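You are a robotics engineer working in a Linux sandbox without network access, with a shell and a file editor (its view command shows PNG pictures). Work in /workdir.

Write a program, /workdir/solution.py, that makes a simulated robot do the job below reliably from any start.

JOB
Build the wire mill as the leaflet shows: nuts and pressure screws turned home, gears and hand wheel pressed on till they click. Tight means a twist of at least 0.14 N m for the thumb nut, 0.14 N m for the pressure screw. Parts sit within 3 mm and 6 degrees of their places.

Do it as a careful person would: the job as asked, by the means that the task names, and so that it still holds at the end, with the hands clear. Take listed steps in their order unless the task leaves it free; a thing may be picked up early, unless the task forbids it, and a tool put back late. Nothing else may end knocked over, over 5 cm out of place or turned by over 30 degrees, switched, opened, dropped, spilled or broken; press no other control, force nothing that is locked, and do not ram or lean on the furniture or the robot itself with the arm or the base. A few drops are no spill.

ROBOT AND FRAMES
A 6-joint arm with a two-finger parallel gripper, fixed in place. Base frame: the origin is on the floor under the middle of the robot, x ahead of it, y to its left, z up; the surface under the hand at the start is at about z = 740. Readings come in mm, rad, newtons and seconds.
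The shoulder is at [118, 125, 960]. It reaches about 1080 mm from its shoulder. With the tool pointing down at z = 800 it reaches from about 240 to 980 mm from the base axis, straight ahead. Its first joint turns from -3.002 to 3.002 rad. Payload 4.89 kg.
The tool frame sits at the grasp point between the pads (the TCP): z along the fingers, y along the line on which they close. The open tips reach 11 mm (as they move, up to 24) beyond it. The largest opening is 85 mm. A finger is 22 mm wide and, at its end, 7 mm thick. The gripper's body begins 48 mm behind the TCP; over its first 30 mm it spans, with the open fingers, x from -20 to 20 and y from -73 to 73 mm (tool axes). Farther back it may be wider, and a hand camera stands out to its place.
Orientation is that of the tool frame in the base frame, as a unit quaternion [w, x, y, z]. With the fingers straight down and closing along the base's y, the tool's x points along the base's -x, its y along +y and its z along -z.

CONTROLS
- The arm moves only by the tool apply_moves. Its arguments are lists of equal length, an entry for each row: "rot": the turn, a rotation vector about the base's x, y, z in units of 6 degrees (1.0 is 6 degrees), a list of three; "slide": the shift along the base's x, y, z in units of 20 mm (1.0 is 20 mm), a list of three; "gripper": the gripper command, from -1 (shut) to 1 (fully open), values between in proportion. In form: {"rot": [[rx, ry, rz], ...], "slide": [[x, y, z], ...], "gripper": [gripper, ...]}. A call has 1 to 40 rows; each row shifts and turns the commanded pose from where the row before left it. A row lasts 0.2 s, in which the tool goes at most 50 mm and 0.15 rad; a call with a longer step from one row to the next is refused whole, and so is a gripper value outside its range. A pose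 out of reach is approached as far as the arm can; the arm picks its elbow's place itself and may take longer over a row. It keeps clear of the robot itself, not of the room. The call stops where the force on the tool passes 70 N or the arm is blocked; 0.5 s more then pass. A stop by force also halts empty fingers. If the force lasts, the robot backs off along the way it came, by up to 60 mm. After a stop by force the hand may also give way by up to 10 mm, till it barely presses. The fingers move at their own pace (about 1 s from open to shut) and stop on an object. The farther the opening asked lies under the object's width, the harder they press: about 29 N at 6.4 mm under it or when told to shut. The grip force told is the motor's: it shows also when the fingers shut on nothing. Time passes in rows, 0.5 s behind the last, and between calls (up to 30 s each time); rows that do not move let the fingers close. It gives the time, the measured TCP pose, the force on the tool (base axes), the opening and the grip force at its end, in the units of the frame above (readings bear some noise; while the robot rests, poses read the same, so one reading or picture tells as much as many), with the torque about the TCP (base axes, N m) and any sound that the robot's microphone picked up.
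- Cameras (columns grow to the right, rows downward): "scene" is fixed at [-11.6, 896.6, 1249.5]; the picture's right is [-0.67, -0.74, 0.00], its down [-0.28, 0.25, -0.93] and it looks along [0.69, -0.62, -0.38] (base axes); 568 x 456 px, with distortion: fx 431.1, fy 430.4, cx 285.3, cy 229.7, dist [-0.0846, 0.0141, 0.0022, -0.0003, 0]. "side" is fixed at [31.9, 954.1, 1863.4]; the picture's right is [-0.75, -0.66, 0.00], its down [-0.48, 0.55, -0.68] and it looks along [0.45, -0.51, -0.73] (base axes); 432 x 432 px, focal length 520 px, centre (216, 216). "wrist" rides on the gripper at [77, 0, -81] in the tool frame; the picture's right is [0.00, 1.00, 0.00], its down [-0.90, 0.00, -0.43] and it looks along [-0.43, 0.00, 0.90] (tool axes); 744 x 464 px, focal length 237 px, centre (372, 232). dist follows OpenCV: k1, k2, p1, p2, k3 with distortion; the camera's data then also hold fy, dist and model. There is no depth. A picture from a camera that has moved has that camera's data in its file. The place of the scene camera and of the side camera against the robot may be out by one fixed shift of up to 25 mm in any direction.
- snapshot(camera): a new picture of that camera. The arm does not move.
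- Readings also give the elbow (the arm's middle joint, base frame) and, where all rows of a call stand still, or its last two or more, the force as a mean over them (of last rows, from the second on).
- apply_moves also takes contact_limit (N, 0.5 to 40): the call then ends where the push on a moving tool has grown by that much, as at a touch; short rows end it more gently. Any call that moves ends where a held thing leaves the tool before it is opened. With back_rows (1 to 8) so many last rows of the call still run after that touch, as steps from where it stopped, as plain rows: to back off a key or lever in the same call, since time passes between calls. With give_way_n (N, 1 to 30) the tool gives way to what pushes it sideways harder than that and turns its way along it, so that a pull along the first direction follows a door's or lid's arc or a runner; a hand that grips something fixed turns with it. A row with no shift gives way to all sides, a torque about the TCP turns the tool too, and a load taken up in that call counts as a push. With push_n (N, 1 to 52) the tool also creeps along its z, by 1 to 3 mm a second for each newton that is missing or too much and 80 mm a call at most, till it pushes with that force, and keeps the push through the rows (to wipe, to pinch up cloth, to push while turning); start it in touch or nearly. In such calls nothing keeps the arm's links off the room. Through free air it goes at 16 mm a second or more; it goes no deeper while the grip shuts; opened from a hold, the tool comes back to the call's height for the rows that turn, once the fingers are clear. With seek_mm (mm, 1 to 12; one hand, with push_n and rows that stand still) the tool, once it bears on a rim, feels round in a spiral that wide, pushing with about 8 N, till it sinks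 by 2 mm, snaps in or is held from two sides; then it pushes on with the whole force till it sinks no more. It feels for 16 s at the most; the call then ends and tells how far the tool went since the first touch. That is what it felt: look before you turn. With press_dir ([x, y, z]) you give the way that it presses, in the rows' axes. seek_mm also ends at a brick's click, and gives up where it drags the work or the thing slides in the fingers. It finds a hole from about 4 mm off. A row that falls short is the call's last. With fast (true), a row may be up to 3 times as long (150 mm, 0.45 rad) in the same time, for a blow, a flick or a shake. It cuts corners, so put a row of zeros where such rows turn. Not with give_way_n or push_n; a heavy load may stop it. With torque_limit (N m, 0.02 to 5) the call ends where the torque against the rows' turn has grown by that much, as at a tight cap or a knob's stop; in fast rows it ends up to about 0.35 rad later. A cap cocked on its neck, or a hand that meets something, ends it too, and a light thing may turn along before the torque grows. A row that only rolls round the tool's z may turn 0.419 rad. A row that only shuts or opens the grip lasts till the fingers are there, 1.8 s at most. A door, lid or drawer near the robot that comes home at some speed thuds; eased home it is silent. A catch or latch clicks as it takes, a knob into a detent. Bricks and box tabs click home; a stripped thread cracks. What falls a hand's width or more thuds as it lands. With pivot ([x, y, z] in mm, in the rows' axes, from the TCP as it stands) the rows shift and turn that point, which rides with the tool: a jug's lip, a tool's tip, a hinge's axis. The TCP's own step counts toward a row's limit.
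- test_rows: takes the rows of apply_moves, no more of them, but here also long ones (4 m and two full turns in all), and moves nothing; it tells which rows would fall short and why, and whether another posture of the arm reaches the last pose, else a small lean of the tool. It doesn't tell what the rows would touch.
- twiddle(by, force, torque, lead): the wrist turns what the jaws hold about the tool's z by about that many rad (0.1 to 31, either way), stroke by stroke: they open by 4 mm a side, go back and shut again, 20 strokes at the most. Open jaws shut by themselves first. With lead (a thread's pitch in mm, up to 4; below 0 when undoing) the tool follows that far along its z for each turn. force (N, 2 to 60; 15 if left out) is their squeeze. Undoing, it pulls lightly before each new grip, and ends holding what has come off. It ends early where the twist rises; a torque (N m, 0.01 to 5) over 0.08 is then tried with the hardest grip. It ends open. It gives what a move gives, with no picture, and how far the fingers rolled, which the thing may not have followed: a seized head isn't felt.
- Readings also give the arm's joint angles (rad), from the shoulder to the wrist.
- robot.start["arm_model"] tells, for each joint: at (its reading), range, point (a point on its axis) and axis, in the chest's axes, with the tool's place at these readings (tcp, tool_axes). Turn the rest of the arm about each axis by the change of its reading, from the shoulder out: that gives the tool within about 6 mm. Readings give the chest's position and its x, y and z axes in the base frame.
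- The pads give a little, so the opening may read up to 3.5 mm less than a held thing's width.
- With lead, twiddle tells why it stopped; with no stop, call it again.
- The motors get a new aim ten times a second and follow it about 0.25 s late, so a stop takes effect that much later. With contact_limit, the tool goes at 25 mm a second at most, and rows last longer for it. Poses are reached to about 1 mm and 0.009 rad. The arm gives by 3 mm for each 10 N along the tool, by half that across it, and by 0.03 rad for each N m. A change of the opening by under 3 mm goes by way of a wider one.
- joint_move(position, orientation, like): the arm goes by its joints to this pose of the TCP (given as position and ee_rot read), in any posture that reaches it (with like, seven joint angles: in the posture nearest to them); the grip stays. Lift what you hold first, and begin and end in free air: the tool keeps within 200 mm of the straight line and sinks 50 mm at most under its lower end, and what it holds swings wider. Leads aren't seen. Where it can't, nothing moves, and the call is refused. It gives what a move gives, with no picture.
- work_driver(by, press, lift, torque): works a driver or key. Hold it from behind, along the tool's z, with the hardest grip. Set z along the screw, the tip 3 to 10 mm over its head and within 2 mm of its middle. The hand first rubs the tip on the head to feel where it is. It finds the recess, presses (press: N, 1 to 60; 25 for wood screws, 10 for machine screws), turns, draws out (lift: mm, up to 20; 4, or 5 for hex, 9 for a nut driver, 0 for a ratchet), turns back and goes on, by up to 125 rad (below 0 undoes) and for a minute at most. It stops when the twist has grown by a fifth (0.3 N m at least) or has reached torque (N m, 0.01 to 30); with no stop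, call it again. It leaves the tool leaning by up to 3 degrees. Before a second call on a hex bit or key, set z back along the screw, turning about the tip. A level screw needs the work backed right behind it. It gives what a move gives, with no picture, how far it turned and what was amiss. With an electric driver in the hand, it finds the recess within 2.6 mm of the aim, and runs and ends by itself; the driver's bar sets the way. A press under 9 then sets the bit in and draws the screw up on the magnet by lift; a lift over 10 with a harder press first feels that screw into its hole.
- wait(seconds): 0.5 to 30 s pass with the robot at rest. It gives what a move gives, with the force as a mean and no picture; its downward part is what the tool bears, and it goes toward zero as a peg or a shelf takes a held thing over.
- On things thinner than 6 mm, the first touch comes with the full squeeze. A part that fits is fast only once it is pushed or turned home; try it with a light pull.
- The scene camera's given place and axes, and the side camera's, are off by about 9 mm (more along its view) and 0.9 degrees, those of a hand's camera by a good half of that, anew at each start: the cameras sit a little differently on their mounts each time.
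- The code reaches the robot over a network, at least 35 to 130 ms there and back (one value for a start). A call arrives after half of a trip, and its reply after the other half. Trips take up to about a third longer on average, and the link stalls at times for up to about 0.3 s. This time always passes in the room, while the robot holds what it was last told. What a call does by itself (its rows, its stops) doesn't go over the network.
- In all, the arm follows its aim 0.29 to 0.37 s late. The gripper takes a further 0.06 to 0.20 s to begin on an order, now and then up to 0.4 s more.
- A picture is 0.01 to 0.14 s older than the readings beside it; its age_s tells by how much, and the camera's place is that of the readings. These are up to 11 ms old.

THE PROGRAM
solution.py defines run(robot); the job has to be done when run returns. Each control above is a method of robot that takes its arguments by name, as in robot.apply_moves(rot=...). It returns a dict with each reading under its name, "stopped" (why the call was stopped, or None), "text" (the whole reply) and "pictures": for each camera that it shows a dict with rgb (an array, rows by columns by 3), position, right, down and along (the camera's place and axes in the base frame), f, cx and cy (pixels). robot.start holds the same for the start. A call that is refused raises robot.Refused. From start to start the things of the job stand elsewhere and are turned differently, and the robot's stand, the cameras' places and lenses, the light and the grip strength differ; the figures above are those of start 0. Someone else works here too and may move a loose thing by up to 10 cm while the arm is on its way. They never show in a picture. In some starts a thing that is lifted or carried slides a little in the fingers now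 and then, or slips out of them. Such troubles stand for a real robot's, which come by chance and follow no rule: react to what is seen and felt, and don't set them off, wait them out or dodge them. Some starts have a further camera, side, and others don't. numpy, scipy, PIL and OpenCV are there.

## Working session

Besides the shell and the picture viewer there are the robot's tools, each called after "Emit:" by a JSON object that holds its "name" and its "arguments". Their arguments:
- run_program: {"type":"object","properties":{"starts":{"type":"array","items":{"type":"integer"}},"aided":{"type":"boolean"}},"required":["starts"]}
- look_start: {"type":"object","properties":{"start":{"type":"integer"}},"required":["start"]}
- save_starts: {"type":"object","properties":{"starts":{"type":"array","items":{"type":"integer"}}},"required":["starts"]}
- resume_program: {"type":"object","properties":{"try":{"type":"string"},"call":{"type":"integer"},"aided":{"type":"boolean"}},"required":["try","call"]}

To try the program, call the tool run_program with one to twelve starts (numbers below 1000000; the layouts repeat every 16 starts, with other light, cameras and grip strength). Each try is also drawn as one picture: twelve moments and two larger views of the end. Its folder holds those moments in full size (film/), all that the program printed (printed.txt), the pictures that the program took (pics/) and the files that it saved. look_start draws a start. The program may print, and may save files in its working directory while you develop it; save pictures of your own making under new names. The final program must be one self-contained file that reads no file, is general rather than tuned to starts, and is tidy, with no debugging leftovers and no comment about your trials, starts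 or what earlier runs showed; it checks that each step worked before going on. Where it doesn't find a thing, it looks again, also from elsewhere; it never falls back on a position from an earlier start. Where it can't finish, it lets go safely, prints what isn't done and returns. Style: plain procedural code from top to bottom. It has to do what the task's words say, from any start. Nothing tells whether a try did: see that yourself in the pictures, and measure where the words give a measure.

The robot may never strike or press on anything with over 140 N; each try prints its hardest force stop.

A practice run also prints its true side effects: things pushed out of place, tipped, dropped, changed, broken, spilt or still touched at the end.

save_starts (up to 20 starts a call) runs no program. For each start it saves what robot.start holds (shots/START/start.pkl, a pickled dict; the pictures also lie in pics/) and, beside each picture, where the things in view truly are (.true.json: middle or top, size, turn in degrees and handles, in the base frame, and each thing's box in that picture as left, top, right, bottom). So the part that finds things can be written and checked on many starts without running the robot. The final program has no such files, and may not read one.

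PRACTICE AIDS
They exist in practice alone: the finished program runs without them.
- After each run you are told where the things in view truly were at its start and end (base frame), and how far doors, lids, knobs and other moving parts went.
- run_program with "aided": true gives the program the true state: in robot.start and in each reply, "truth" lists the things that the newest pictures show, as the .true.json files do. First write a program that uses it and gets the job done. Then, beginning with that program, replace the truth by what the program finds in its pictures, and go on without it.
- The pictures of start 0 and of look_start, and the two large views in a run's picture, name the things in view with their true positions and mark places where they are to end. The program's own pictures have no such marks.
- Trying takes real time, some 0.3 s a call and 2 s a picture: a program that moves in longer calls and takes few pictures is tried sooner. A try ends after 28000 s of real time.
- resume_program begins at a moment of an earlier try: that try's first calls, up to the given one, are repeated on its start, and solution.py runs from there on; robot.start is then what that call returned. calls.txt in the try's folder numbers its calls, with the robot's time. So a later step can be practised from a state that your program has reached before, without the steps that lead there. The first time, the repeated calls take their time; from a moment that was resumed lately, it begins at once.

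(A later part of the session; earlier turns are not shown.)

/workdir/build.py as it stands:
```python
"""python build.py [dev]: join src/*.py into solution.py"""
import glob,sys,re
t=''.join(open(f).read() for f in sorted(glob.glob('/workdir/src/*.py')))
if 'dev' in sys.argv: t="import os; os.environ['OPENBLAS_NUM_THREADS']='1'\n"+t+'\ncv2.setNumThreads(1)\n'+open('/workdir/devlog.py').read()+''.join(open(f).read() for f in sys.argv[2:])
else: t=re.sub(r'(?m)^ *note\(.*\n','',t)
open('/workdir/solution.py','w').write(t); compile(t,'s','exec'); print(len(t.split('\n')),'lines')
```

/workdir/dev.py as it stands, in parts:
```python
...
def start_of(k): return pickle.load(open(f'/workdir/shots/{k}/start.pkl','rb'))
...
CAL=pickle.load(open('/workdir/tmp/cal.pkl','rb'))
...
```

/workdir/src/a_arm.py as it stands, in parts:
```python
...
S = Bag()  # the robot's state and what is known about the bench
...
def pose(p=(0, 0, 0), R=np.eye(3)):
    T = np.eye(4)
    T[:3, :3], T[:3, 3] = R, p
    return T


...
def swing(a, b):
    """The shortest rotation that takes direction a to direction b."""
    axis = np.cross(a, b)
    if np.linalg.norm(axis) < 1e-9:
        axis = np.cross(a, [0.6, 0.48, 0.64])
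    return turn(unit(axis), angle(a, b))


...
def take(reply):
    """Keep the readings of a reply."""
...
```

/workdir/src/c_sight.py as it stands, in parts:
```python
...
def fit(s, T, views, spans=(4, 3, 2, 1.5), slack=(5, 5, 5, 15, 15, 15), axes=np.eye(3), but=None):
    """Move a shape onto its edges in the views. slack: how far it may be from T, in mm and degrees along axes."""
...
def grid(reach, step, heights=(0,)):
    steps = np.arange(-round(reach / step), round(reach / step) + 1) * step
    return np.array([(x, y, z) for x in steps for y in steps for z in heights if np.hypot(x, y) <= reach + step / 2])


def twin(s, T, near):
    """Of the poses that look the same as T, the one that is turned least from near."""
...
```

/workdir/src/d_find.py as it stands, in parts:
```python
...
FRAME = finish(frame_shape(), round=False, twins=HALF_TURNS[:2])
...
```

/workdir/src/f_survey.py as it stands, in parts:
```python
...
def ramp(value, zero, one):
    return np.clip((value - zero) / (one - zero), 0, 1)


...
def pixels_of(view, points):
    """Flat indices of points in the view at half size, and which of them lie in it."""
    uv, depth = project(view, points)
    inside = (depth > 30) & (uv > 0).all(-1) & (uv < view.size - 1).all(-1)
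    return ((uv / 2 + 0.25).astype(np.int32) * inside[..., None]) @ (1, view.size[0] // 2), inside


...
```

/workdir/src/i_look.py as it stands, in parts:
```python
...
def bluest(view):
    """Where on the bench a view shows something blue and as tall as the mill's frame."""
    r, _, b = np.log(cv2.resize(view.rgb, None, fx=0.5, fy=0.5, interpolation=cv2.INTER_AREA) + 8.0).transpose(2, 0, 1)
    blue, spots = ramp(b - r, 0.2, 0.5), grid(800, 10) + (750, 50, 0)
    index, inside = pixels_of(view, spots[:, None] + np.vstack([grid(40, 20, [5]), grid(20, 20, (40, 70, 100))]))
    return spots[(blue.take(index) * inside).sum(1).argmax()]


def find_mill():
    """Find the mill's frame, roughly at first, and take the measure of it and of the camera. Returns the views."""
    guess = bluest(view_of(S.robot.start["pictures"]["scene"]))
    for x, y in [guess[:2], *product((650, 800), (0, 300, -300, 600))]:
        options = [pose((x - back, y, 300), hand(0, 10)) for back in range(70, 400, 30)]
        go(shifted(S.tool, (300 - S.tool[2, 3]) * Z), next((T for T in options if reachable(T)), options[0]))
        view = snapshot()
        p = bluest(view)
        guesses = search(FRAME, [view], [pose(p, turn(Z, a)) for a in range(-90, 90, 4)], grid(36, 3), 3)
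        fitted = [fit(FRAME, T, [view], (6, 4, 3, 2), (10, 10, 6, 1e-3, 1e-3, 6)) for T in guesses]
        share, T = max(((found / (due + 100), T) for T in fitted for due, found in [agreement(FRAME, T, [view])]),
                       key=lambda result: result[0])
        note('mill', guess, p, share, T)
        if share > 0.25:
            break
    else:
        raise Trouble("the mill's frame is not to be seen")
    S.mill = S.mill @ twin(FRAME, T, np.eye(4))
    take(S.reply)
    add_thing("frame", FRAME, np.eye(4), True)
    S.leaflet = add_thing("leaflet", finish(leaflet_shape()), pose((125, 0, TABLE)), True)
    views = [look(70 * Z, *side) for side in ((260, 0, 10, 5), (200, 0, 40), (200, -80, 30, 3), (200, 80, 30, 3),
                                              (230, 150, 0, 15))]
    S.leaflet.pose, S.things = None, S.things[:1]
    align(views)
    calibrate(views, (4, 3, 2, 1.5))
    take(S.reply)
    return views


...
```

```bash
cd /workdir && cat dev.py; cat tmp/t12.py; cat tmp/t17.py; cat tmp/t19.py; cat pr.sh
```

```text
"""offline harness: exec(open('dev.py').read())"""
import os; os.environ['OPENBLAS_NUM_THREADS']='1'
import sys,glob,json,pickle,time; sys.path.insert(0,'/workdir')
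for _f in sorted(glob.glob('/workdir/src/*.py')): exec(compile(open(_f).read(),_f,'exec'))
import geo; from mont import mont
np.set_printoptions(precision=2,suppress=True,linewidth=170)
NOM=pose((77,0,-81),np.array([[0,1,0],[-.90,0,-.43],[-.43,0,.90]]).T)
def rundir(k): return glob.glob(f'/workdir/runs/01[01]_start{k}')[0]
def start_of(k): return pickle.load(open(f'/workdir/shots/{k}/start.pkl','rb'))
def truth_of(k):
    d=json.load(open(glob.glob(f'/workdir/shots/{k}/**/*scene.true.json',recursive=True)[0])); return d['things'] if isinstance(d,dict) else d
def true_mill(k):
    g=[t for t in truth_of(k) if t['name']=='black steel gear'][0]; R=turn(Z,g['yaw']); return pose(np.array(g['centre'])-R@[-150,-285,15],R)
def rig_of(p): return pose(p['position'],Rotation.from_matrix(np.transpose([p[k] for k in('right','down','along')])).as_matrix())
def mount_of(st):
    w,x,y,z=st['ee_rot']; return inv(pose(st['position'],Rotation.from_quat([x,y,z,w]).as_matrix()))@rig_of(st['pictures']['wrist'])
def load_views(k,which=None):
    st=start_of(k); N=mount_of(st); d=rundir(k); fs=sorted(glob.glob(d+'/pics/*_wrist.png'))[1:]
    L=[l.split() for l in open(d+'/printed.txt') if l.startswith('PIC')]; V=[]
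    for i,(f,l) in enumerate(zip(fs,L)):
        if which is not None and i not in which: continue
        p=geo.load(f); S.tool=inv(S.mill)@rig_of(p)@inv(N); S.gap=85; v=view_of(p); v.tag=l[1]
        if l[2][0]=='[': v.at=np.array(json.loads(l[2]))
        V.append(v)
    return V
def overlay(s,T,view,k=3,pad=8,but=None,size=None):
    rows=seen_edges(s,T,view,but)
    if len(rows)==0: return np.zeros((20,20,3),np.uint8)
    m=measure(view,rows,T,2); lo=np.maximum(m.uv.min(0).astype(int)-pad,0); hi=m.uv.max(0).astype(int)+pad
    im=view.rgb[lo[1]:hi[1],lo[0]:hi[0],::-1]
    if size: k=size/max(im.shape[:2])
    im=cv2.resize(im,None,fx=k,fy=k,interpolation=cv2.INTER_CUBIC)
    for q,e,g in zip(m.uv,m.offset,m.contrast):
        cv2.circle(im,tuple((((q-lo+.5)*k-.5)*16).astype(int)),14,(0,255,0) if abs(e)<.8 and g>4 else (255,0,255),-1,cv2.LINE_AA,4)
    return im[::-1,::-1].copy()
def allrows(s,eye):
    s.edges, s.sides = np.reshape(s.edges, (-1, 7)), np.reshape(s.sides, (-1, 8))
    centre, axis, r = s.sides[:, :3], s.sides[:, 3:6], s.sides[:, 6:7]
    out = eye - centre - axis * np.sum((eye - centre) * axis, axis=1, keepdims=True)
    k = abs(r) / (np.linalg.norm(out, axis=1, keepdims=True) + 1e-9)
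    limb = centre + abs(r) * k * unit(out) + r * np.sqrt(abs(1 - k * k)) * np.cross(axis, unit(out))
    return np.vstack([s.edges, np.hstack([limb, axis, s.sides[:, 7:]])])
def pfit(build,x,data,spans=(5,3,2,2,1.5),free=None,hand=True):
    """data: (mill,mount,T,view)"""
    x=dict(x); free=free or list(x)
    for span in spans:
        s=build(Bag(**x)); pl=planes_of(s.solids); alt=[build(Bag(**{**x,f:x[f]+1e-4})) for f in free]; J=[];o=[];W=[]
        for S.mill,S.mount,T,v in data:
            eye=camera(v)[:3,3]; e=apply(inv(T),eye); rows=allrows(s,e); P=apply(T,rows[:,:3]); uv,d=project(v,P)
            ok=~hidden(pl,rows[:,:3],e)&(d>30)&(uv>4).all(1)&(uv<v.size-5).all(1)
            if hand: ok&=~hidden(screens(v,T[:3,3],400,None),P,eye,.6)
            if ok.sum()<3: continue
            m=measure(v,rows[ok],T,span)
            J.append(np.array([np.sum(((allrows(a,e)-rows)[ok,:3]@T[:3,:3].T)*m.pull,1)/1e-4 for a in alt]).T); o.append(m.offset); W.append(np.minimum(m.pixels,5)*m.straight*m.contrast**2/(m.contrast**2+100))
        J=np.vstack(J);o=np.concatenate(o);W=np.concatenate(W);st=np.zeros(len(free))
        for k in(.6,.4,.3,.2,.2):
            JW=J.T*(W/(1+((o-J@st)/(k*span))**2)); st=np.linalg.solve(JW@J+np.eye(len(free))*.3,JW@o)
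        for f,d in zip(free,st): x[f]+=d
    print(' '.join(f'{f}={x[f]:.2f}' for f in free),'| med',np.median(abs(o[W>.5])).round(2)); return x
TN={'bronze_bearing':'bearing','red_spring_block':'red block','black_pressure_block':'black block','top_plate':'top plate','brass_pinion':'pinion','thumb_nut':'thumb nut','pressure_screw':'pressure screw','hand_wheel':'hand wheel','black_steel_gear':'black gear'}
CAL=pickle.load(open('/workdir/tmp/cal.pkl','rb'))
def desc(T): return f'{T[:3,3].round(1)} z{T[:3,2].round(2)} x{T[:3,0].round(2)}'
def fixtures():
    S.things=[Bag(name='frame',shape=FRAME,pose=np.eye(4),fixed=True,built=True)]+[Bag(built=False,name='holder',shape=finish(holder_shape(*h[2:])),pose=pose((*h[:2],0)),fixed=True) for h in HOLDERS]
CR={'grooved roll':pose((-145,275,19.5),turn(X,90)),'plain roll':pose((-75,275,19.5),turn(X,90)),'black gear':pose((-150,-285,15),turn(X,90)),'white gear':pose((-150,-345,15),turn(X,90)),'hand wheel':pose((-63,-221,36),turn(X,90))}
COUNT={'bearing':2,'red block':2,'black block':2,'thumb nut':2,'pressure screw':2}
FOUND=pickle.load(open('/workdir/tmp/found.pkl','rb')); LF=finish(leaflet_shape())
def world(k,parts=True):
    S.mill,S.mount=CAL[k]; fixtures(); S.leaflet=Bag(name='leaflet',shape=LF,pose=FOUND[k][0][1],fixed=True); S.things.append(S.leaflet)
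    if parts: S.things+=[Bag(name=n,shape=KINDS[n],pose=T,fixed=False) for n,T in FOUND[k][1:]]
def note(*a): pass
exec(open('/workdir/dev.py').read())
O=[];L=[];LF=finish(leaflet_shape()); OLD=pickle.load(open('tmp/poses.pkl','rb')); OUT={}
for k in map(int,sys.argv[2:]):
    S.mill,S.mount=CAL[k]; V=load_views(k,range(15)); fixtures(); t=time.time()
    for v in V: study(v)
    S.leaflet=Bag(name='leaflet',shape=LF,pose=find_leaflet(V[5:]),fixed=True); S.things.append(S.leaflet)
    for v in V: study(v)
    for n,s in KINDS.items():
        for i in range(COUNT.get(n,1)): S.things.append(Bag(name=n,shape=s,pose=None,fixed=False))
    msg=''
    for th in S.things:
        if th.name in CR:
            W=best_views(V,CR[th.name][:3,3]+Z*10,4); T=fit(th.shape,CR[th.name],W); th.pose=T; th.share=judge(th.shape,T,W,th)[1]; msg+=f'{th.share:.2f}/{mismatch(th.shape,T,CR[th.name]):.1f} '
    t1=time.time(); find_parts(V); print(k,f'{t1-t:.1f} {time.time()-t1:.1f}s',msg,'missing',[t.name for t in missing()])
    OUT[k]=[(th.name,th.pose) for th in S.things if not th.fixed or th.name=='leaflet']
    for th in S.things:
        if not th.fixed and th.name not in CR and th.pose is not None:
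            e=min([mismatch(th.shape,th.pose,T) for n,T,sh,at in OLD[k] if n==th.name]+[99])
            if (e>1.5 and not (th.name=='pressure screw' and e>30 and th.share>.27)) or th.share<th.shape.enough+.07:
                O.append(overlay(th.shape,th.pose,best_views(V,th.pose[:3,3],1,th)[0],size=200,but=th)); L.append(f'{k} {th.name[:6]} {th.share:.2f} {e:.1f}')
if O: mont(O,9,f'tmp/{sys.argv[1]}.png',1,L)
pickle.dump(OUT,open(f'tmp/found_{sys.argv[1]}.pkl','wb'))
exec(open('/workdir/dev.py').read())
def sh(T): return f'tilt{tilt(T):.0f} yaw{unwound_yaw(T):.0f}'
for k in map(int,sys.argv[1:]):
    world(k); measure_arm(start_of(k)); S.tool=pose((0,0,200),hand(0)); out=[]; t0=time.time()
    for t in S.things:
        t.built=t.name=='frame'
        if t.name in CRADLED: t.pose=pose(CRADLED[t.name],LEVEL)
        elif not t.fixed and t.shape.round and abs(t.pose[2,2])<.99: x=unit(np.cross(Z,t.pose[:3,2])); t.pose=pose(t.pose[:3,3],np.c_[x,np.cross(t.pose[:3,2],x),t.pose[:3,2]])
    for st in STEPS:
        th=[t for t in S.things if t.name==st.name and not t.built][0]; msg=st.name[:7]; t1=time.time()
        for rep in range(4):
            p=plan_step(th,st)
            if p: break
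            bl=[o for o in S.things if not o.fixed and not o.built and o is not th and o.name not in CRADLED and min(np.linalg.norm(o.pose[:2,3]-c[:2,3]) for c in (th.pose,st.pose))<190]
            if st.name in CRADLED:
                b=[o for o in bl if plan_step(th,st,[o])]; msg+=f' blockers {[(o.name,o.pose[:3,3].round()) for o in b]}'
                if b:
                    q=plan_aside(b[0],[s for s in STEPS if s.name==b[0].name][0]); msg+=f' moved {q and desc(q.seat)}'
                    if q: b[0].pose=q.seat; continue
            q=plan_aside(th,st)
            if q: msg+=f' [aside w{q.pinch.width:.0f} {tilt(th.pose@q.G):.0f}>{tilt(q.seat@q.G):.0f} up{q.seat[2,2]:.1f} c{q.cost:.1f}]'; th.pose=q.seat
            else: msg+=' BLOCKED'+desc(th.pose); break
        if p: msg+=f' w{p.pinch.width:.0f}/{p.opening:.0f} {tilt(th.pose@p.G):.0f}>{tilt(p.seat@p.G):.0f} c{p.cost:.1f}'+(f' d{p.drop}' if p.drop else '')
        if len(sys.argv)==2 and p: msg+=f' tip{(p.seat@p.G@[0,0,tip_reach(p.pinch.width),1])[:3].round(1)} {time.time()-t1:.1f}s\n'
        if len(sys.argv)==2 or not p or '[' in msg or p.cost>3 or tilt(th.pose@p.G)>31: out.append(msg)
        th.pose=st.pose; th.built=True
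    print(k,f'{time.time()-t0:.0f}s',' | '.join(out))
exec(open('/workdir/dev.py').read())
for k in range(16):
    st=start_of(k); S.mill=pose(752*Z); S.mount=np.eye(4); S.things=[]; measure_arm(st); take(st); t=time.time()
    g=bluest(view_of(st['pictures']['scene'])); M=CAL[k][0]; out=f'{k} {st["position"]} {g[:2]-M[:2,3]} {time.time()-t:.1f}s'
    view=load_views(k,[0])[0]; p=bluest(view)
    guesses = search(FRAME, [view], [pose(p, turn(Z, a)) for a in range(-90, 90, 4)], grid(36, 3), 3)
    fitted = [fit(FRAME, T, [view], (6, 4, 3, 2), (10, 10, 6, 1e-3, 1e-3, 6)) for T in guesses]
    sh=[found/(due+100) for T in fitted for due,found in [agreement(FRAME,T,[view])]]; T=twin(FRAME,fitted[np.argmax(sh)],np.eye(4))
    S.mill=M; R=turn(X,12)@hand(90)
    print(out,p[:2]-M[:2,3],np.round(sh,2),np.round(apart(pose(752*Z)@T,M),1),'press roll',np.degrees(joints(pose((0,-85,70),R)).roll).round(),'free',np.round(np.degrees(joints(pose((0,0,160),hand(0))).roll)))
#!/bin/bash
d=$(ls -d runs/* | tail -1); sed -e "s/the force on the tool changed by as much as was asked; the commanded pose now lies on the row's line, as far along as the tool got/CONTACT/" -e 's/ T \[[^]]*\]//' $d/printed.txt
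```

```bash
cd /workdir && cat > tmp/t20.py <<'E'
exec(open('/workdir/dev.py').read())
for k in range(16):
    st=start_of(k); M=CAL[k][0]; print(k,M[:3,3].round(),round(np.degrees(np.arctan2(M[1,0],M[0,0]))),st['position'],st['pictures']['scene']['position'],list(st['pictures']), np.round(st['chest position']))
E
python tmp/t20.py; ls shots/10/pics
```

```text
0 [771. 350. 752.] 0 [554.9, -80.1, 1082.1] [ -11.6  896.6 1249.5] ['scene', 'wrist', 'side'] [  0.  -0. 960.]
1 [721. 400. 752.] 0 [537.9, 97.3, 1030.1] [ 203.6 1088.9 1067.2] ['scene', 'wrist', 'side'] [  0.  -0. 960.]
2 [671. 350. 752.] 0 [532.3, 176.2, 1035.4] [  -9.1  869.2 1283.8] ['scene', 'wrist', 'side'] [ -0.   0. 960.]
3 [721. 350. 752.] 0 [235.4, 525.7, 1066.3] [ 176.  1161.4 1090.9] ['scene', 'wrist', 'side'] [ -0.   0. 960.]
4 [771. 350. 752.] 0 [552.4, 94.0, 1032.7] [ 194.8  977.2 1265.3] ['scene', 'wrist', 'side'] [ -0.   0. 960.]
5 [621. 450. 752.] 0 [412.2, 251.2, 1045.1] [ -62.4 1068.  1106.8] ['scene', 'wrist', 'side'] [ -0.   0. 960.]
6 [671. 350. 752.] 0 [175.6, 407.5, 1071.5] [ -24.8 1032.9 1146.4] ['scene', 'wrist', 'side'] [ -0.  -0. 960.]
7 [ 828. -192.  752.] -45 [519.6, 162.2, 1046.1] [1049.6  636.  1256.7] ['scene', 'wrist', 'side'] [  0.  -0. 960.]
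8 [721. 350. 751.] 0 [529.5, -70.0, 1020.0] [ 391.3 1087.7 1268.6] ['scene', 'wrist', 'side'] [ -0.   0. 960.]
9 [651. 439. 752.] 45 [559.1, 41.6, 1037.0] [-157.1  752.  1155.7] ['scene', 'wrist', 'side'] [  0.   0. 960.]
10 [721. 350. 752.] 0 [635.7, -110.6, 1063.2] [ 134.5 1072.6 1149.7] ['scene', 'wrist', 'side'] [ -0.  -0. 960.]
11 [771. 350. 751.] 0 [316.4, 498.7, 1068.2] [ 416.7 1099.  1234.2] ['scene', 'wrist', 'side'] [  0.  -0. 960.]
12 [ 828. -192.  752.] -45 [333.0, -326.6, 1095.4] [1444.4  771.7 1237. ] ['scene', 'wrist', 'side'] [  0.  -0. 960.]
13 [621. 450. 751.] 0 [470.9, 418.5, 1084.1] [ -17.3 1139.7 1136.2] ['scene', 'wrist', 'side'] [ -0.  -0. 960.]
14 [671. 350. 752.] 0 [431.8, 448.8, 1088.5] [ 152.  1056.8 1162.1] ['scene', 'wrist', 'side'] [  0.   0. 960.]
15 [721. 450. 752.] 0 [332.5, 300.0, 1084.9] [ 113.7 1502.8 1412.1] ['scene', 'wrist', 'side'] [  0.  -0. 960.]
000_scene.json
000_scene.png
000_scene.true.json
000_side.json
000_side.png
000_side.true.json
000_wrist.json
000_wrist.png
000_wrist.true.json
```

View /workdir/shots/10/pics/000_scene.png

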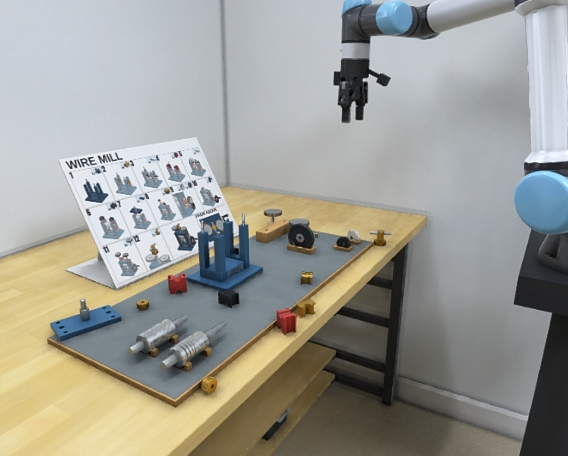

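```bash
cd /workdir && python - <<'E'
import re
f='src/i_look.py'; t=open(f).read()
old=t[t.index('    blue, spots = ramp(b - r'):t.index('def find_mill')]
new='''    blue, spots = ramp(b - r, 0.2, 0.8), grid(1000, 10)
    spots = spots[(spots[:, 0] > 400) & (np.hypot(*spots.T[:2]) > 600)]
    index, inside = pixels_of(view, spots[:, None] + np.vstack([grid(40, 20, [5]), grid(20, 20, (40, 70, 100))]))
    return spots[(blue.take(index) * inside).sum(1).argmax()]


'''
t=t.replace(old,new)
t=t.replace("fitted = [fit(FRAME, T, [view], (6, 4, 3, 2), (10, 10, 6, 1e-3, 1e-3, 6)) for T in guesses]","fitted = [fit(FRAME, T, [view], (8, 6, 4, 3, 2, 1.5), (15, 15, 10, 1.5, 1.5, 6)) for T in guesses]")
t=t.replace("S.mill = S.mill @ twin(FRAME, T, np.eye(4))","S.mill = S.mill @ twin(FRAME, pose(T[:3, 3] * (1, 1, 0), swing(T[:3, 2], Z) @ T[:3, :3]), np.eye(4))")
t=t.replace("if share > 0.25:","if share > 0.35:")
open(f,'w').write(t)
f='tmp/t19.py'; t=open(f).read()
t=t.replace("(6, 4, 3, 2), (10, 10, 6, 1e-3, 1e-3, 6)","(8, 6, 4, 3, 2, 1.5), (15, 15, 10, 1.5, 1.5, 6)")
open(f,'w').write(t)
E
python tmp/t19.py
```

```text
0 [554.9, -80.1, 1082.1] [-60.7   29.69] 0.3s [-10.7  -20.31] [0.49 0.23 0.16] [3.9 2.4] press roll -83.0 free 16.0
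1 [537.9, 97.3, 1030.1] [-50.52  49.88] 0.2s [-0.52 19.88] [0.48 0.31 0.22] [11.8  2.8] press roll -79.0 free 21.0
2 [532.3, 176.2, 1035.4] [-30.62  10.11] 0.2s [-10.62 -19.89] [0.66 0.3  0.16] [9. 1.] press roll -82.0 free 19.0
3 [235.4, 525.7, 1066.3] [-30.85   9.79] 0.2s [-10.85  19.79] [0.67 0.28 0.15] [10.4  1.2] press roll -83.0 free 18.0
4 [552.4, 94.0, 1032.7] [-20.74  29.81] 0.2s [-10.74 -20.19] [0.67 0.28 0.16] [9.4 0.3] press roll -83.0 free 16.0
5 [412.2, 251.2, 1045.1] [-50.76  10.05] 0.2s [ -0.76 -19.95] [0.69 0.3  0.17] [4.7 0.7] press roll -72.0 free 28.0
6 [175.6, 407.5, 1071.5] [-41.06  10.16] 0.3s [-21.06 -19.84] [0.66 0.33 0.15] [7.7 0.4] press roll -82.0 free 19.0
7 [519.6, 162.2, 1046.1] [22.11 61.62] 0.3s [-17.89  -8.38] [0.68 0.21 0.17] [4.4 1.2] press roll -78.0 free 21.0
8 [529.5, -70.0, 1020.0] [-10.7   29.71] 0.2s [-10.7  -30.29] [0.59 0.26 0.13] [8.2 0.2] press roll -83.0 free 18.0
9 [559.1, 41.6, 1037.0] [-31.07  -8.97] 0.2s [  8.93 -28.97] [0.46 0.29 0.15] [9.5 3.7] press roll -119.0 free -19.0
10 [635.7, -110.6, 1063.2] [-30.64  59.94] 0.2s [-10.64  19.94] [0.64 0.23 0.28] [5.8 0.6] press roll -83.0 free 18.0
11 [316.4, 498.7, 1068.2] [-21.03   9.94] 0.3s [-1.03 19.94] [0.62 0.3  0.13] [10.1  0.7] press roll -83.0 free 16.0
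12 [333.0, -326.6, 1095.4] [32.36 41.64] 0.3s [2.36 1.64] [0.71 0.18 0.34] [9.8 0.5] press roll -78.0 free 21.0
13 [470.9, 418.5, 1084.1] [-60.97  59.96] 0.2s [-10.97 -10.04] [0.57 0.23 0.13] [6.7 0.4] press roll -72.0 free 28.0
14 [431.8, 448.8, 1088.5] [-50.81  49.65] 0.2s [-10.81 -20.35] [0.63 0.24 0.14] [3.4 0.7] press roll -82.0 free 19.0
15 [332.5, 300.0, 1084.9] [-30.58  -0.22] 0.2s [-10.58 -20.22] [0.64 0.17 0.17] [8.9 0.5] press roll -75.0 free 25.0
```

```bash
cd /workdir && python build.py dev
```

```text
1812 lines
```

Emit:
{"name": "run_program", "arguments": {"starts": [1,7], "aided": true}}

```text
start 1: the program ran to its end; ended at 753 s after 366 calls; force stops 0; side effects: none; picture: runs/013_start1/film.png
truly, at the start (base frame, mm): bronze bearing middle [628.0, 355.0, 760.0], turned -127.0 degrees; bronze bearing middle [521.0, 416.0, 759.0], turned 116.0 degrees; red spring block middle [500.0, 239.0, 756.0], turned 124.0 degrees; red spring block middle [778.0, 251.0, 768.0], turned 115.0 degrees; black pressure block middle [600.0, 297.0, 763.0], turned -11.0 degrees; black pressure block middle [661.0, 243.0, 763.0], turned 76.0 degrees; grooved roll middle [576.0, 657.0, 772.0], turned 0.0 degrees; plain roll middle [646.0, 668.0, 772.0], turned 0.0 degrees; top plate middle [745.0, 710.0, 777.0], turned -126.0 degrees; brass pinion middle [722.0, 52.0, 771.0], turned -31.0 degrees; black steel gear middle [571.0, 115.0, 767.0], turned 0.0 degrees; white nylon gear middle [571.0, 55.0, 767.0], turned 0.0 degrees; hand wheel middle [658.0, 164.0, 788.0], turned 180.0 degrees; thumb nut middle [498.0, 627.0, 747.0], turned 60.0 degrees; pressure screw middle [817.0, 153.0, 775.0], turned 99.0 degrees; thumb nut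 middle [806.0, 340.0, 759.0], turned 82.0 degrees
truly, at the end (base frame, mm): bronze bearing middle [721.0, 443.0, 794.0], turned -90.0 degrees; bronze bearing middle [721.0, 358.0, 794.0], turned 90.0 degrees; red spring block middle [721.0, 442.0, 819.0], turned 90.0 degrees; red spring block middle [720.0, 358.0, 819.0], turned 89.0 degrees; black pressure block middle [721.0, 442.0, 847.0], turned -90.0 degrees; black pressure block middle [721.0, 358.0, 847.0], turned 90.0 degrees; grooved roll middle [721.0, 382.0, 803.0], turned 0.0 degrees; plain roll middle [721.0, 392.0, 836.0], turned -1.0 degrees; top plate middle [721.0, 400.0, 888.0], turned -90.0 degrees; brass pinion middle [722.0, 52.0, 771.0], turned -31.0 degrees; black steel gear middle [571.0, 115.0, 767.0], turned 0.0 degrees; white nylon gear middle [571.0, 55.0, 767.0], turned 0.0 degrees; hand wheel middle [658.0, 164.0, 788.0], turned 180.0 degrees; thumb nut middle [742.0, 442.0, 880.0], turned 49.0 degrees; pressure screw middle [817.0, 153.0, 775.0], turned 99.0 degrees; thumb nut middle [700.0, 358.0, 880.0], turned 81.0 degrees
Stopped: the thumb nut does not get tight. Not done: thumb nut, white gear, black gear, hand wheel, pressure screw, pressure screw, pinion.

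start 7: the program ran to its end; ended at 591 s after 299 calls; force stops 0; side effects: none; picture: runs/013_start7/film.png
truly, at the start (base frame, mm): bronze bearing middle [1071.0, 93.0, 756.0], turned 120.0 degrees; bronze bearing middle [655.0, -386.0, 760.0], turned 135.0 degrees; red spring block middle [936.0, -153.0, 768.0], turned 106.0 degrees; red spring block middle [746.0, -142.0, 768.0], turned 40.0 degrees; black pressure block middle [706.0, -62.0, 763.0], turned -157.0 degrees; black pressure block middle [424.0, -290.0, 751.0], turned 131.0 degrees; grooved roll middle [907.0, 92.0, 772.0], turned -45.0 degrees; plain roll middle [964.0, 50.0, 772.0], turned -45.0 degrees; top plate middle [1023.0, -15.0, 777.0], turned 66.0 degrees; brass pinion middle [650.0, -103.0, 771.0], turned -107.0 degrees; black steel gear middle [520.0, -287.0, 767.0], turned -45.0 degrees; white nylon gear middle [478.0, -330.0, 767.0], turned -45.0 degrees; hand wheel middle [616.0, -314.0, 788.0], turned 135.0 degrees; thumb nut middle [782.0, -349.0, 759.0], turned -42.0 degrees; pressure screw middle [698.0, -448.0, 775.0], turned 55.0 degrees; thumb nut middle [748.0, 30.0, 751.0], turned 68.0 degrees
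truly, at the end (base frame, mm): bronze bearing middle [858.0, -161.0, 794.0], turned 45.0 degrees; bronze bearing middle [799.0, -221.0, 794.0], turned -135.0 degrees; red spring block middle [798.0, -221.0, 819.0], turned 45.0 degrees; red spring block middle [858.0, -162.0, 819.0], turned 45.0 degrees; black pressure block middle [858.0, -162.0, 847.0], turned -135.0 degrees; black pressure block middle [799.0, -221.0, 847.0], turned 45.0 degrees; grooved roll middle [816.0, -204.0, 803.0], turned -45.0 degrees; plain roll middle [822.0, -197.0, 836.0], turned -45.0 degrees; top plate middle [828.0, -191.0, 888.0], turned 45.0 degrees; brass pinion middle [650.0, -103.0, 771.0], turned -107.0 degrees; black steel gear middle [520.0, -287.0, 767.0], turned -45.0 degrees; white nylon gear middle [478.0, -330.0, 767.0], turned -45.0 degrees; hand wheel middle [616.0, -314.0, 788.0], turned 135.0 degrees; thumb nut middle [873.0, -177.0, 880.0], turned -49.0 degrees; pressure screw middle [698.0, -448.0, 775.0], turned 55.0 degrees; thumb nut middle [748.0, 30.0, 751.0], turned 68.0 degrees
Stopped: the thumb nut does not get tight. Not done: thumb nut, thumb nut, white gear, black gear, hand wheel, pressure screw, pressure screw, pinion.
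```

```bash
cd /workdir; cut -c1-230 runs/013_start1/log.txt | grep -v ' find \| there ' | head -150
```

```text
   3.1 #2 p1 mill [670.0,450.0,0.0] [720.0,380.0,0.0] 0.66 <[730.6,400.0,-3.4] z[-0.0,0.01,1.0] x[1.0,-0.0,0.0]>
  42.5 #32 p16 STEP 0 bearing
   cpu 30 real 74
  42.5 #32 p16 plan bearing True 22.60 37.60 1.52 2.50 0.00 0.00 <[-93.1,-44.9,8.4] z[-0.0,0.0,1.0] x[0.6,0.8,-0.0]>
  69.7 #34 p17 confirm bearing 0.70 1.00 0.37 <[-92.8,-44.8,8.4] z[-0.0,0.0,1.0] x[0.6,0.8,-0.0]>
      err [-0.18,0.4,0.45] tilt 0
  74.5 #37 p17 gripped bearing 22.60 22.80 [0.15,-0.03,-0.3]
  78.6 #40 p18 inhand bearing [0.61,0.6,0.55,0.43] [[-0.3,-0.1,0.1,-0.0,-1.7,-0.2] [-0.8,-0.1,0.7,-0.0,-2.1,-0.2] [-0.4,-0.1,0.6,-0.0,16.2,-0.1] [2.7,-0.0,8.9,0.1,21.8,-0.6]] <[-1.4,42.7,150.9] z[-0.03,0.0,1.0] x[-0.0,1.0,-0.0]>
      err [0.15,-0.05,-0.03] tilt 0
  86.2 #46 p18 entered 71.02 [2.4,0.1,-0.3]
  89.7 #47 p18 deep 1.72 2.50 [4.4,-1.0,0.1]
  92.6 #50 p19 seated bearing [[0.45 117.21 [-0.33,0.02,0.04]] [0.19 571.45 [0.4,0.5,70.4]]]
      true [-0.5,41.7,41.9] tilt 0
  92.6 #50 p19 STEP 1 bearing
   cpu 32 real 128
  92.6 #50 p19 plan bearing True 22.60 37.60 2.64 2.50 34.68 0.00 <[-200.0,15.9,6.8] z[-0.57,0.01,0.82] x[-0.42,0.86,-0.3]>
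  95.9 #52 p20 confirm bearing 0.73 1.00 1.12 <[-200.8,15.2,6.8] z[-0.57,0.01,0.82] x[-0.41,0.86,-0.3]>
      err [-1.2,-0.8,-0.1] tilt 36
 103.1 #57 p20 gripped bearing 22.60 22.80 [0.37,0.03,-0.0]
 107.6 #60 p21 inhand bearing [0.59,0.62,0.55,0.41] [[-0.8,-0.1,0.3,-0.1,-2.4,-0.1] [-2.0,-0.1,1.6,-0.1,-0.3,-0.0] [-1.2,-0.1,1.1,0.0,15.5,-0.0] [3.1,-0.1,8.3,0.0,21.3,-0.3]] <[-0.6,-42.4,147.5] z[-0.04,-0.0,1.0] x[0.0,1.0,0.0]>
      err [-0.94,-0.16,0.58] tilt 1
 113.4 #64 p21 entered 69.83 [0.4,-0.4,-0.6]
 116.9 #65 p21 deep 3.83 2.50 [1.7,-2.6,0.7]
 120.2 #68 p22 seated bearing [[0.46 111.63 [-0.3,-0.02,0.05]] [0.17 552.54 [-0.1,0.5,72.7]]]
      true [-0.5,41.7,41.9] tilt 0 [0.4,-42.3,41.9] tilt 0
 120.2 #68 p22 STEP 2 grooved roll
   cpu 33 real 169
 120.2 #68 p22 plan grooved roll True 32 47 1.16 0.00 0.00 0.00 <[-145.0,275.0,19.6] z[0.0,-1.0,0.0] x[1.0,0.0,0.0]>
 124.8 #70 p23 confirm grooved roll 0.42 0.44 0.35 <[-144.8,275.2,19.6] z[-0.0,-1.0,0.0] x[1.0,-0.0,-0.0]>
      err [-0.57,0.53,-0.35] tilt 90
 132.6 #76 p23 gripped grooved roll 32 31.00 [0.3,-0.56,-0.58]
 137.3 #79 p24 inhand grooved roll [0.57,0.42,0.4,0.32] [[0.25,0.24,-0.02,0.12,0.86,0.11] [-2.5,0.1,3.6,1.7,-4.2,-0.1] [1.9,0.0,10.7,0.8,10.8,0.1] [-2.5,0.0,6.7,1.4,-16.4,-0.3]] <[-2.0,0.7,156.6] z[-0.0,-1.0,0.01] x[1.0,-0.0,0.0]>
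      err [-0.47,0.21,-0.11] tilt 90
 147.4 #85 p24 entered 10.41 [-0.3,0.0,-5.2]
 148.7 #86 p24 deep 0.72 0.00 [-4.0,-1.8,-1.8]
 152.5 #89 p25 seated grooved roll [[0.56 685.39 [0.39,-0.62,0.89]] [0.60 689.95 [0.35,0.76,0.04]]]
      true [0.4,-17.3,50.9] tilt 90
 152.5 #89 p25 STEP 3 red block
   cpu 35 real 209
 152.5 #89 p25 plan red block True 22.60 37.60 1.51 2.50 0.00 0.00 <[-221.0,-160.8,4.3] z[-0.0,0.0,1.0] x[-0.55,0.83,-0.0]>
 157.0 #91 p26 confirm red block 0.69 1.00 0.29 <[-220.8,-160.6,4.3] z[-0.0,-0.0,1.0] x[-0.55,0.83,-0.0]>
      err [-0.07,0.43,0.3] tilt 0
 162.0 #94 p26 gripped red block 22.60 22.70 [0.12,0.52,0.24]
 166.7 #97 p27 inhand red block [0.72,0.74,0.43,0.5] [[-0.02,-0.01,-0.17,0.27,-0.14,0.08] [-0.38,-0.0,0.28,0.25,0.88,0.12] [5.9,-0.0,12.0,-0.2,29.1,0.6] [0.7,-0.0,4.3,0.0,10.8,0.0]] <[-0.7,43.5,155.7] z[-0.0,0.01,1.0] x[-0.01,1.0,
      err [-0.14,-0.24,-0.23] tilt 1
 174.6 #103 p27 entered 54.02 [0.7,-0.3,0.0]
 177.5 #104 p27 deep 4.62 2.50 [3.0,-0.0,1.5]
 195.4 #105 p27 sought 0.62 [-0.1,-0.1,6.3]
 199.6 #108 p28 seated red block [[0.58 290.12 [0.43,-0.26,0.37]] [0.58 290.77 [0.2,-0.25,0.72]]]
      true [0.5,41.7,66.9] tilt 0
 199.6 #108 p28 STEP 4 red block
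   cpu 37 real 317
 199.6 #108 p28 plan red block True 22.60 37.60 1.49 2.50 0.00 0.00 <[57.0,-149.3,16.3] z[-0.0,0.0,1.0] x[-0.42,0.91,-0.0]>
 203.1 #110 p29 confirm red block 0.70 1.00 0.31 <[56.9,-149.1,16.3] z[-0.0,0.0,1.0] x[-0.42,0.91,-0.0]>
      err [-0.37,0.24,0.3] tilt 0
 209.7 #115 p29 gripped red block 22.60 22.50 [-0.13,-0.02,0.54]
 213.8 #118 p30 inhand red block [0.67,0.72,0.47,0.38] [[-0.06,-0.07,0.16,0.09,-0.58,0.04] [-0.7,-0.1,0.9,0.0,1.2,-0.0] [-0.2,0.0,-3.0,0.1,19.6,-0.4] [-3.2,-0.0,0.9,-0.1,-17.4,-0.2]] <[0.3,-40.4,155.9] z[0.02,0.0,1.0] x[-0.01,1.0,
      err [0.95,-0.1,-0.09] tilt 0
 221.3 #124 p30 entered 52.98 [1.8,-1.7,-0.1]
 224.2 #125 p30 deep 2.18 2.50 [1.3,-3.2,1.8]
 226.9 #128 p31 seated red block [[0.49 218.52 [0.02,0.5,0.12]] [0.49 219.04 [-0.23,0.54,0.51]]]
      true [0.5,41.7,66.9] tilt 0 [0.4,-41.3,66.9] tilt 0
 226.9 #128 p31 STEP 5 plain roll
   cpu 38 real 357
 226.9 #128 p31 plan plain roll True 32 47 1.09 0.00 0.00 0.00 <[-75.0,275.0,19.6] z[0.0,-1.0,0.0] x[1.0,0.0,0.0]>
 231.2 #130 p32 confirm plain roll 0.53 0.71 0.29 <[-74.8,275.0,19.6] z[-0.0,-1.0,0.0] x[1.0,-0.0,0.0]>
      err [-0.49,-0.11,-0.35] tilt 90
 238.9 #136 p32 gripped plain roll 32 31.40 [-0.93,0.21,0.22]
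 243.4 #139 p33 inhand plain roll [0.52,0.53,0.27,0.36] [[-0.12,-0.04,0.27,0.34,0.82,0.08] [-0.17,-0.04,0.35,1.01,0.8,0.08] [-9.3,-0.0,2.4,3.2,-11.0,-0.3] [4.6,-0.0,6.2,-0.6,10.1,-0.1]] <[0.5,1.0,156.9] z[-0.0,-1.0,0.01] x[1.0,-0.
      err [0.13,0.01,0.07] tilt 90
 249.3 #142 p33 entered 11.44 [0.1,-0.0,-4.8]
 250.6 #143 p33 deep 2.24 0.00 [0.8,-0.7,1.0]
 267.5 #144 p33 sought 1.84 [0.3,0.1,2.5]
 271.2 #147 p34 seated plain roll [[0.63 560.10 [-0.12,-0.58,-0.14]] [0.62 561.71 [-0.11,-0.78,0.22]]]
      true [0.4,-8.3,83.9] tilt 90
 271.2 #147 p34 STEP 6 black block
   cpu 39 real 448
 271.2 #147 p34 plan black block True 22.60 37.60 1.47 7.50 0.00 0.00 <[-121.1,-102.9,11.4] z[-0.0,0.0,1.0] x[-0.98,0.19,-0.0]>
 275.1 #149 p35 confirm black block 0.40 0.37 0.11 <[-121.2,-102.9,11.4] z[-0.0,0.0,1.0] x[-0.98,0.19,-0.0]>
      err [-0.53,0.23,0.45] tilt 0
 281.7 #154 p35 gripped black block 22.60 22.70 [-0.08,-0.66,0.19]
 286.9 #157 p36 inhand black block [0.61,0.62,0.43,0.53] [[-0.4,0.1,-0.0,0.1,-1.7,0.4] [-1.0,0.1,0.8,0.2,-1.7,0.5] [4.4,0.0,8.5,-0.1,28.9,1.3] [-1.0,0.1,0.2,0.1,5.9,0.5]] <[1.2,43.2,150.1] z[-0.03,0.0,1.0] x[0.0,1.0,-0.0]>
      err [-0.23,-0.49,0.11] tilt 0
 293.5 #162 p36 entered 20.95 [2.0,0.4,-0.4]
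 294.9 #163 p36 deep 6.24 7.50 [2.4,-0.7,-0.7]
 297.5 #166 p37 seated black block [[0.61 232.32 [0.01,-0.04,0.12]] [0.51 264.97 [-0.3,-0.2,3.9]]]
      true [0.5,42.7,94.9] tilt 0
 297.5 #166 p37 STEP 7 black block
   cpu 41 real 486
 297.5 #166 p37 plan black block True 22.60 37.60 2.20 2.50 7.50 7.50 <[-60.1,-156.9,11.4] z[-0.0,0.0,1.0] x[0.24,0.97,-0.0]>
 300.5 #168 p38 confirm black block 0.68 0.95 0.17 <[-60.0,-156.9,11.4] z[-0.0,0.0,1.0] x[0.24,0.97,-0.0]>
      err [-0.27,0.29,0.45] tilt 0
 307.9 #174 p38 gripped black block 22.60 22.80 [0.27,0.54,-0.4]
 312.1 #177 p39 inhand black block [0.6,0.61,0.58,0.52] [[-1.2,-0.0,-0.1,-0.0,-1.4,0.1] [-1.9,-0.0,0.9,-0.0,-1.5,0.1] [-1.8,-0.0,0.5,-0.0,1.2,0.1] [-2.1,-0.0,1.4,-0.0,-5.8,0.0]] <[0.3,-42.3,151.6] z[-0.03,-0.0,1.0] x[0.0,1.0,0.0]>
      err [0.94,-0.03,-0.37] tilt 1
 317.8 #181 p39 entered 19.98 [1.3,-0.2,-0.8]
 319.3 #182 p39 deep 3.29 2.50 [2.4,2.9,-1.2]
 321.9 #185 p40 seated black block [[0.55 240.71 [-0.28,-0.1,0.32]] [0.49 266.23 [0.6,-0.1,3.5]]]
      true [0.5,41.7,94.9] tilt 0 [0.4,-42.3,94.9] tilt 0
 321.9 #185 p40 STEP 8 top plate
   cpu 42 real 522
 321.9 #185 p40 plan top plate True 16 31 2.19 0.00 22.50 22.50 <[23.9,309.9,10.0] z[0.0,0.0,1.0] x[-0.81,0.59,0.0]>
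 327.4 #187 p41 confirm top plate 0.81 0.95 0.32 <[24.1,310.1,10.0] z[0.0,0.0,1.0] x[-0.81,0.59,-0.0]>
      err [-0.63,0.39,-0.45] tilt 0
 333.3 #191 p41 gripped top plate 16 16.00 [-0.68,-0.01,-0.21]
 337.6 #194 p42 inhand top plate [0.75,0.4,0.31,0.34] [[-0.06,0.28,0.03,-0.06,0.01,0.14] [-8.7,0.2,9.2,0.3,-0.4,0.2] [-9.2,0.1,8.2,1.1,-2.6,1.0] [-5.8,0.1,8.9,-0.1,6.4,-1.9]] <[1.8,4.1,157.1] z[0.0,0.0,1.0] x[-1.0,0.0,0.0]>
      err [0.39,-0.54,-0.37] tilt 0
 344.5 #200 p42 entered 18.38 [0.0,0.2,-5.2]
 346.1 #201 p42 deep 0.80 0.00 [0.1,0.8,-4.0]
 348.9 #204 p43 seated top plate [[0.75 924.93 [-0.12,-0.87,-0.11]] [0.75 925.18 [-0.15,-0.9,-0.07]]]
      true [0.4,-0.3,135.9] tilt 0
 348.9 #204 p43 STEP 9 thumb nut
   cpu 45 real 558
 348.9 #204 p43 plan thumb nut True 22 37 1.34 0.00 0.00 0.00 <[-222.9,227.2,-5.2] z[0.0,0.0,1.0] x[1.0,0.0,-0.0]>
 354.7 #206 p44 confirm thumb nut 0.68 1.00 0.18 <[-222.8,227.3,-5.2] z[0.0,0.0,1.0] x[1.0,0.0,-0.0]>
      err [-0.41,0.32,-0.15] tilt 0
 360.5 #210 p44 gripped thumb nut 22 21.70 [-0.02,-0.27,0.06]
 365.2 #213 p45 inhand thumb nut [0.61,0.58,0.59,0.33] [[-0.1,-0.08,0.41,-0.11,0.29,0.06] [-1.8,-0.1,2.4,-0.1,-1.3,-0.9] [-2.2,-0.0,2.8,-0.4,-1.9,-0.8] [-7.3,0.0,1.7,-0.1,10.1,-0.8]] <[18.7,44.3,152.4] z[0.0,0.0,1.0] x[1.0,-0.0,-0
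      err [0.2,0.56,-0.55] tilt 0
 370.4 #217 p45 entered 3.50 [0.6,1.2,0.3]
 371.7 #218 p45 deep -0.20 0.00 [0.2,0.8,0.5]
 385.5 #224 p45 stroke 0 21.00 4.40 [6.4,0.6,-0.1] [0.05 -0.09 0.03] -116.72 None
 396.3 #229 p45 stroke 1 21.00 4.40 [-0.4,-0.8,-0.8] [-0.02 0.02 0.02] -116.88 None
 404.0 #231 p45 stroke 2 20.80 7.60 [-0.2,-0.5,-0.6] [-0.03 0.04 0.04] -116.72 None
 412.9 #234 p45 stroke 3 21.00 4.70 [-1.5,-1.5,-0.4] [0.02 0.06 0.04] -117.03 None
 420.5 #236 p45 stroke 4 21.20 4.00 [-4.3,-1.0,1.9] [0.02 0.14 0.01] -116.56 None
 431.3 #241 p45 stroke 5 21.20 3.70 [0.1,-1.0,0.3] [0.00 0.03 -0.01] -116.97 None
 439.1 #243 p45 stroke 6 20.70 3.50 [-3.2,-2.8,0.0] [-0.05 0.05 0.07] -116.88 None
 448.9 #246 p45 stroke 7 21.30 8.70 [4.3,-0.0,0.5] [0.02 -0.05 0.05] -116.88 None
 460.7 #249 p45 stroke 8 21.60 10.90 [0.0,0.1,-0.2] [-0.03 0.01 0.08] -116.46 None
 471.5 #252 p45 stroke 9 21.60 8.10 [3.8,-0.7,2.0] [-0.04 -0.11 0.09] -117.03 None
 484.4 #257 p45 stroke 10 21.90 7.80 [-3.0,0.5,0.6] [0.03 -0.03 0.06] -116.97 None
 497.1 #262 p45 stroke 11 21.90 7.80 [3.6,-0.9,-0.4] [-0.04 -0.03 0.05] -116.72 None
 507.8 #265 p45 stroke 12 21.50 7.50 [3.1,1.2,1.4] [0.04 -0.05 0.03] -116.72 None
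 517.8 #268 p45 stroke 13 21.40 7.80 [2.7,-0.7,-0.2] [0.00 -0.02 0.09] -116.97 None
 528.1 #271 p45 stroke 14 21.50 7.20 [0.0,0.1,-0.6] [0.02 0.04 0.07] -116.72 None
 533.5 #273 p45 stroke 15 21.70 9.10 [0.1,-1.0,1.3] [-0.02 0.03 0.03] 148.14 stopped in row 4: the torque grew by the amount asked; the commanded pose is now the measured one
 549.0 #276 p45 twiddle 132.02 2, 0.01, 0.01] | finger_gap: 31.9 | grip_force: 0.0 | joint angles: [0.41, 0.859, 0.0, 0.958, 1.815, 1.569, -2.302] | elbow: [355.1, 137.5, 1236.7] | chest position: [0.0, -0.1, 960.1] | chest axes: 
 550.5 #278 p46 seated thumb nut [[0.65 173.84 [0.3,-0.7,-5.3]] [0.65 173.84 [0.3,-0.7,-5.3]]]
      true [21.5,41.7,127.9] tilt 0 [85.3,-60.4,6.9] tilt 0
 550.5 #278 p46 STEP 10 thumb nut
   cpu 49 real 911
 550.5 #278 p46 plan thumb nut True 22 37 1.47 0.00 0.00 0.00 <[85.1,-60.3,6.8] z[-0.0,0.0,1.0] x[1.0,-0.02,0.0]>
 553.9 #280 p47 confirm thumb nut 0.66 1.00 0.44 <[84.7,-60.1,6.8] z[-0.0,0.0,1.0] x[1.0,-0.02,0.0]>
      err [-0.68,0.26,-0.15] tilt 0
 559.6 #284 p47 gripped thumb nut 22 21.60 [-0.54,-0.13,0.06]
 563.9 #287 p48 inhand thumb nut [0.58,0.57,0.58,0.44] [[0.31,0.13,0.42,0.07,0.26,-0.03] [-1.7,0.2,2.6,0.1,-1.2,1.1] [-2.0,0.1,2.9,0.8,-2.4,2.2] [0.1,0.0,0.2,-0.3,-33.1,-0.3]] <[-20.6,-42.8,154.9] z[-0.0,-0.0,1.0] x[1.0,0.0,0.0]>
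      err [0.01,0.44,-0.05] tilt 0
 569.7 #292 p48 entered 3.59 [-0.1,-0.2,-0.6]
 571.0 #293 p48 deep -0.41 0.00 [0.6,-0.3,-0.3]
```

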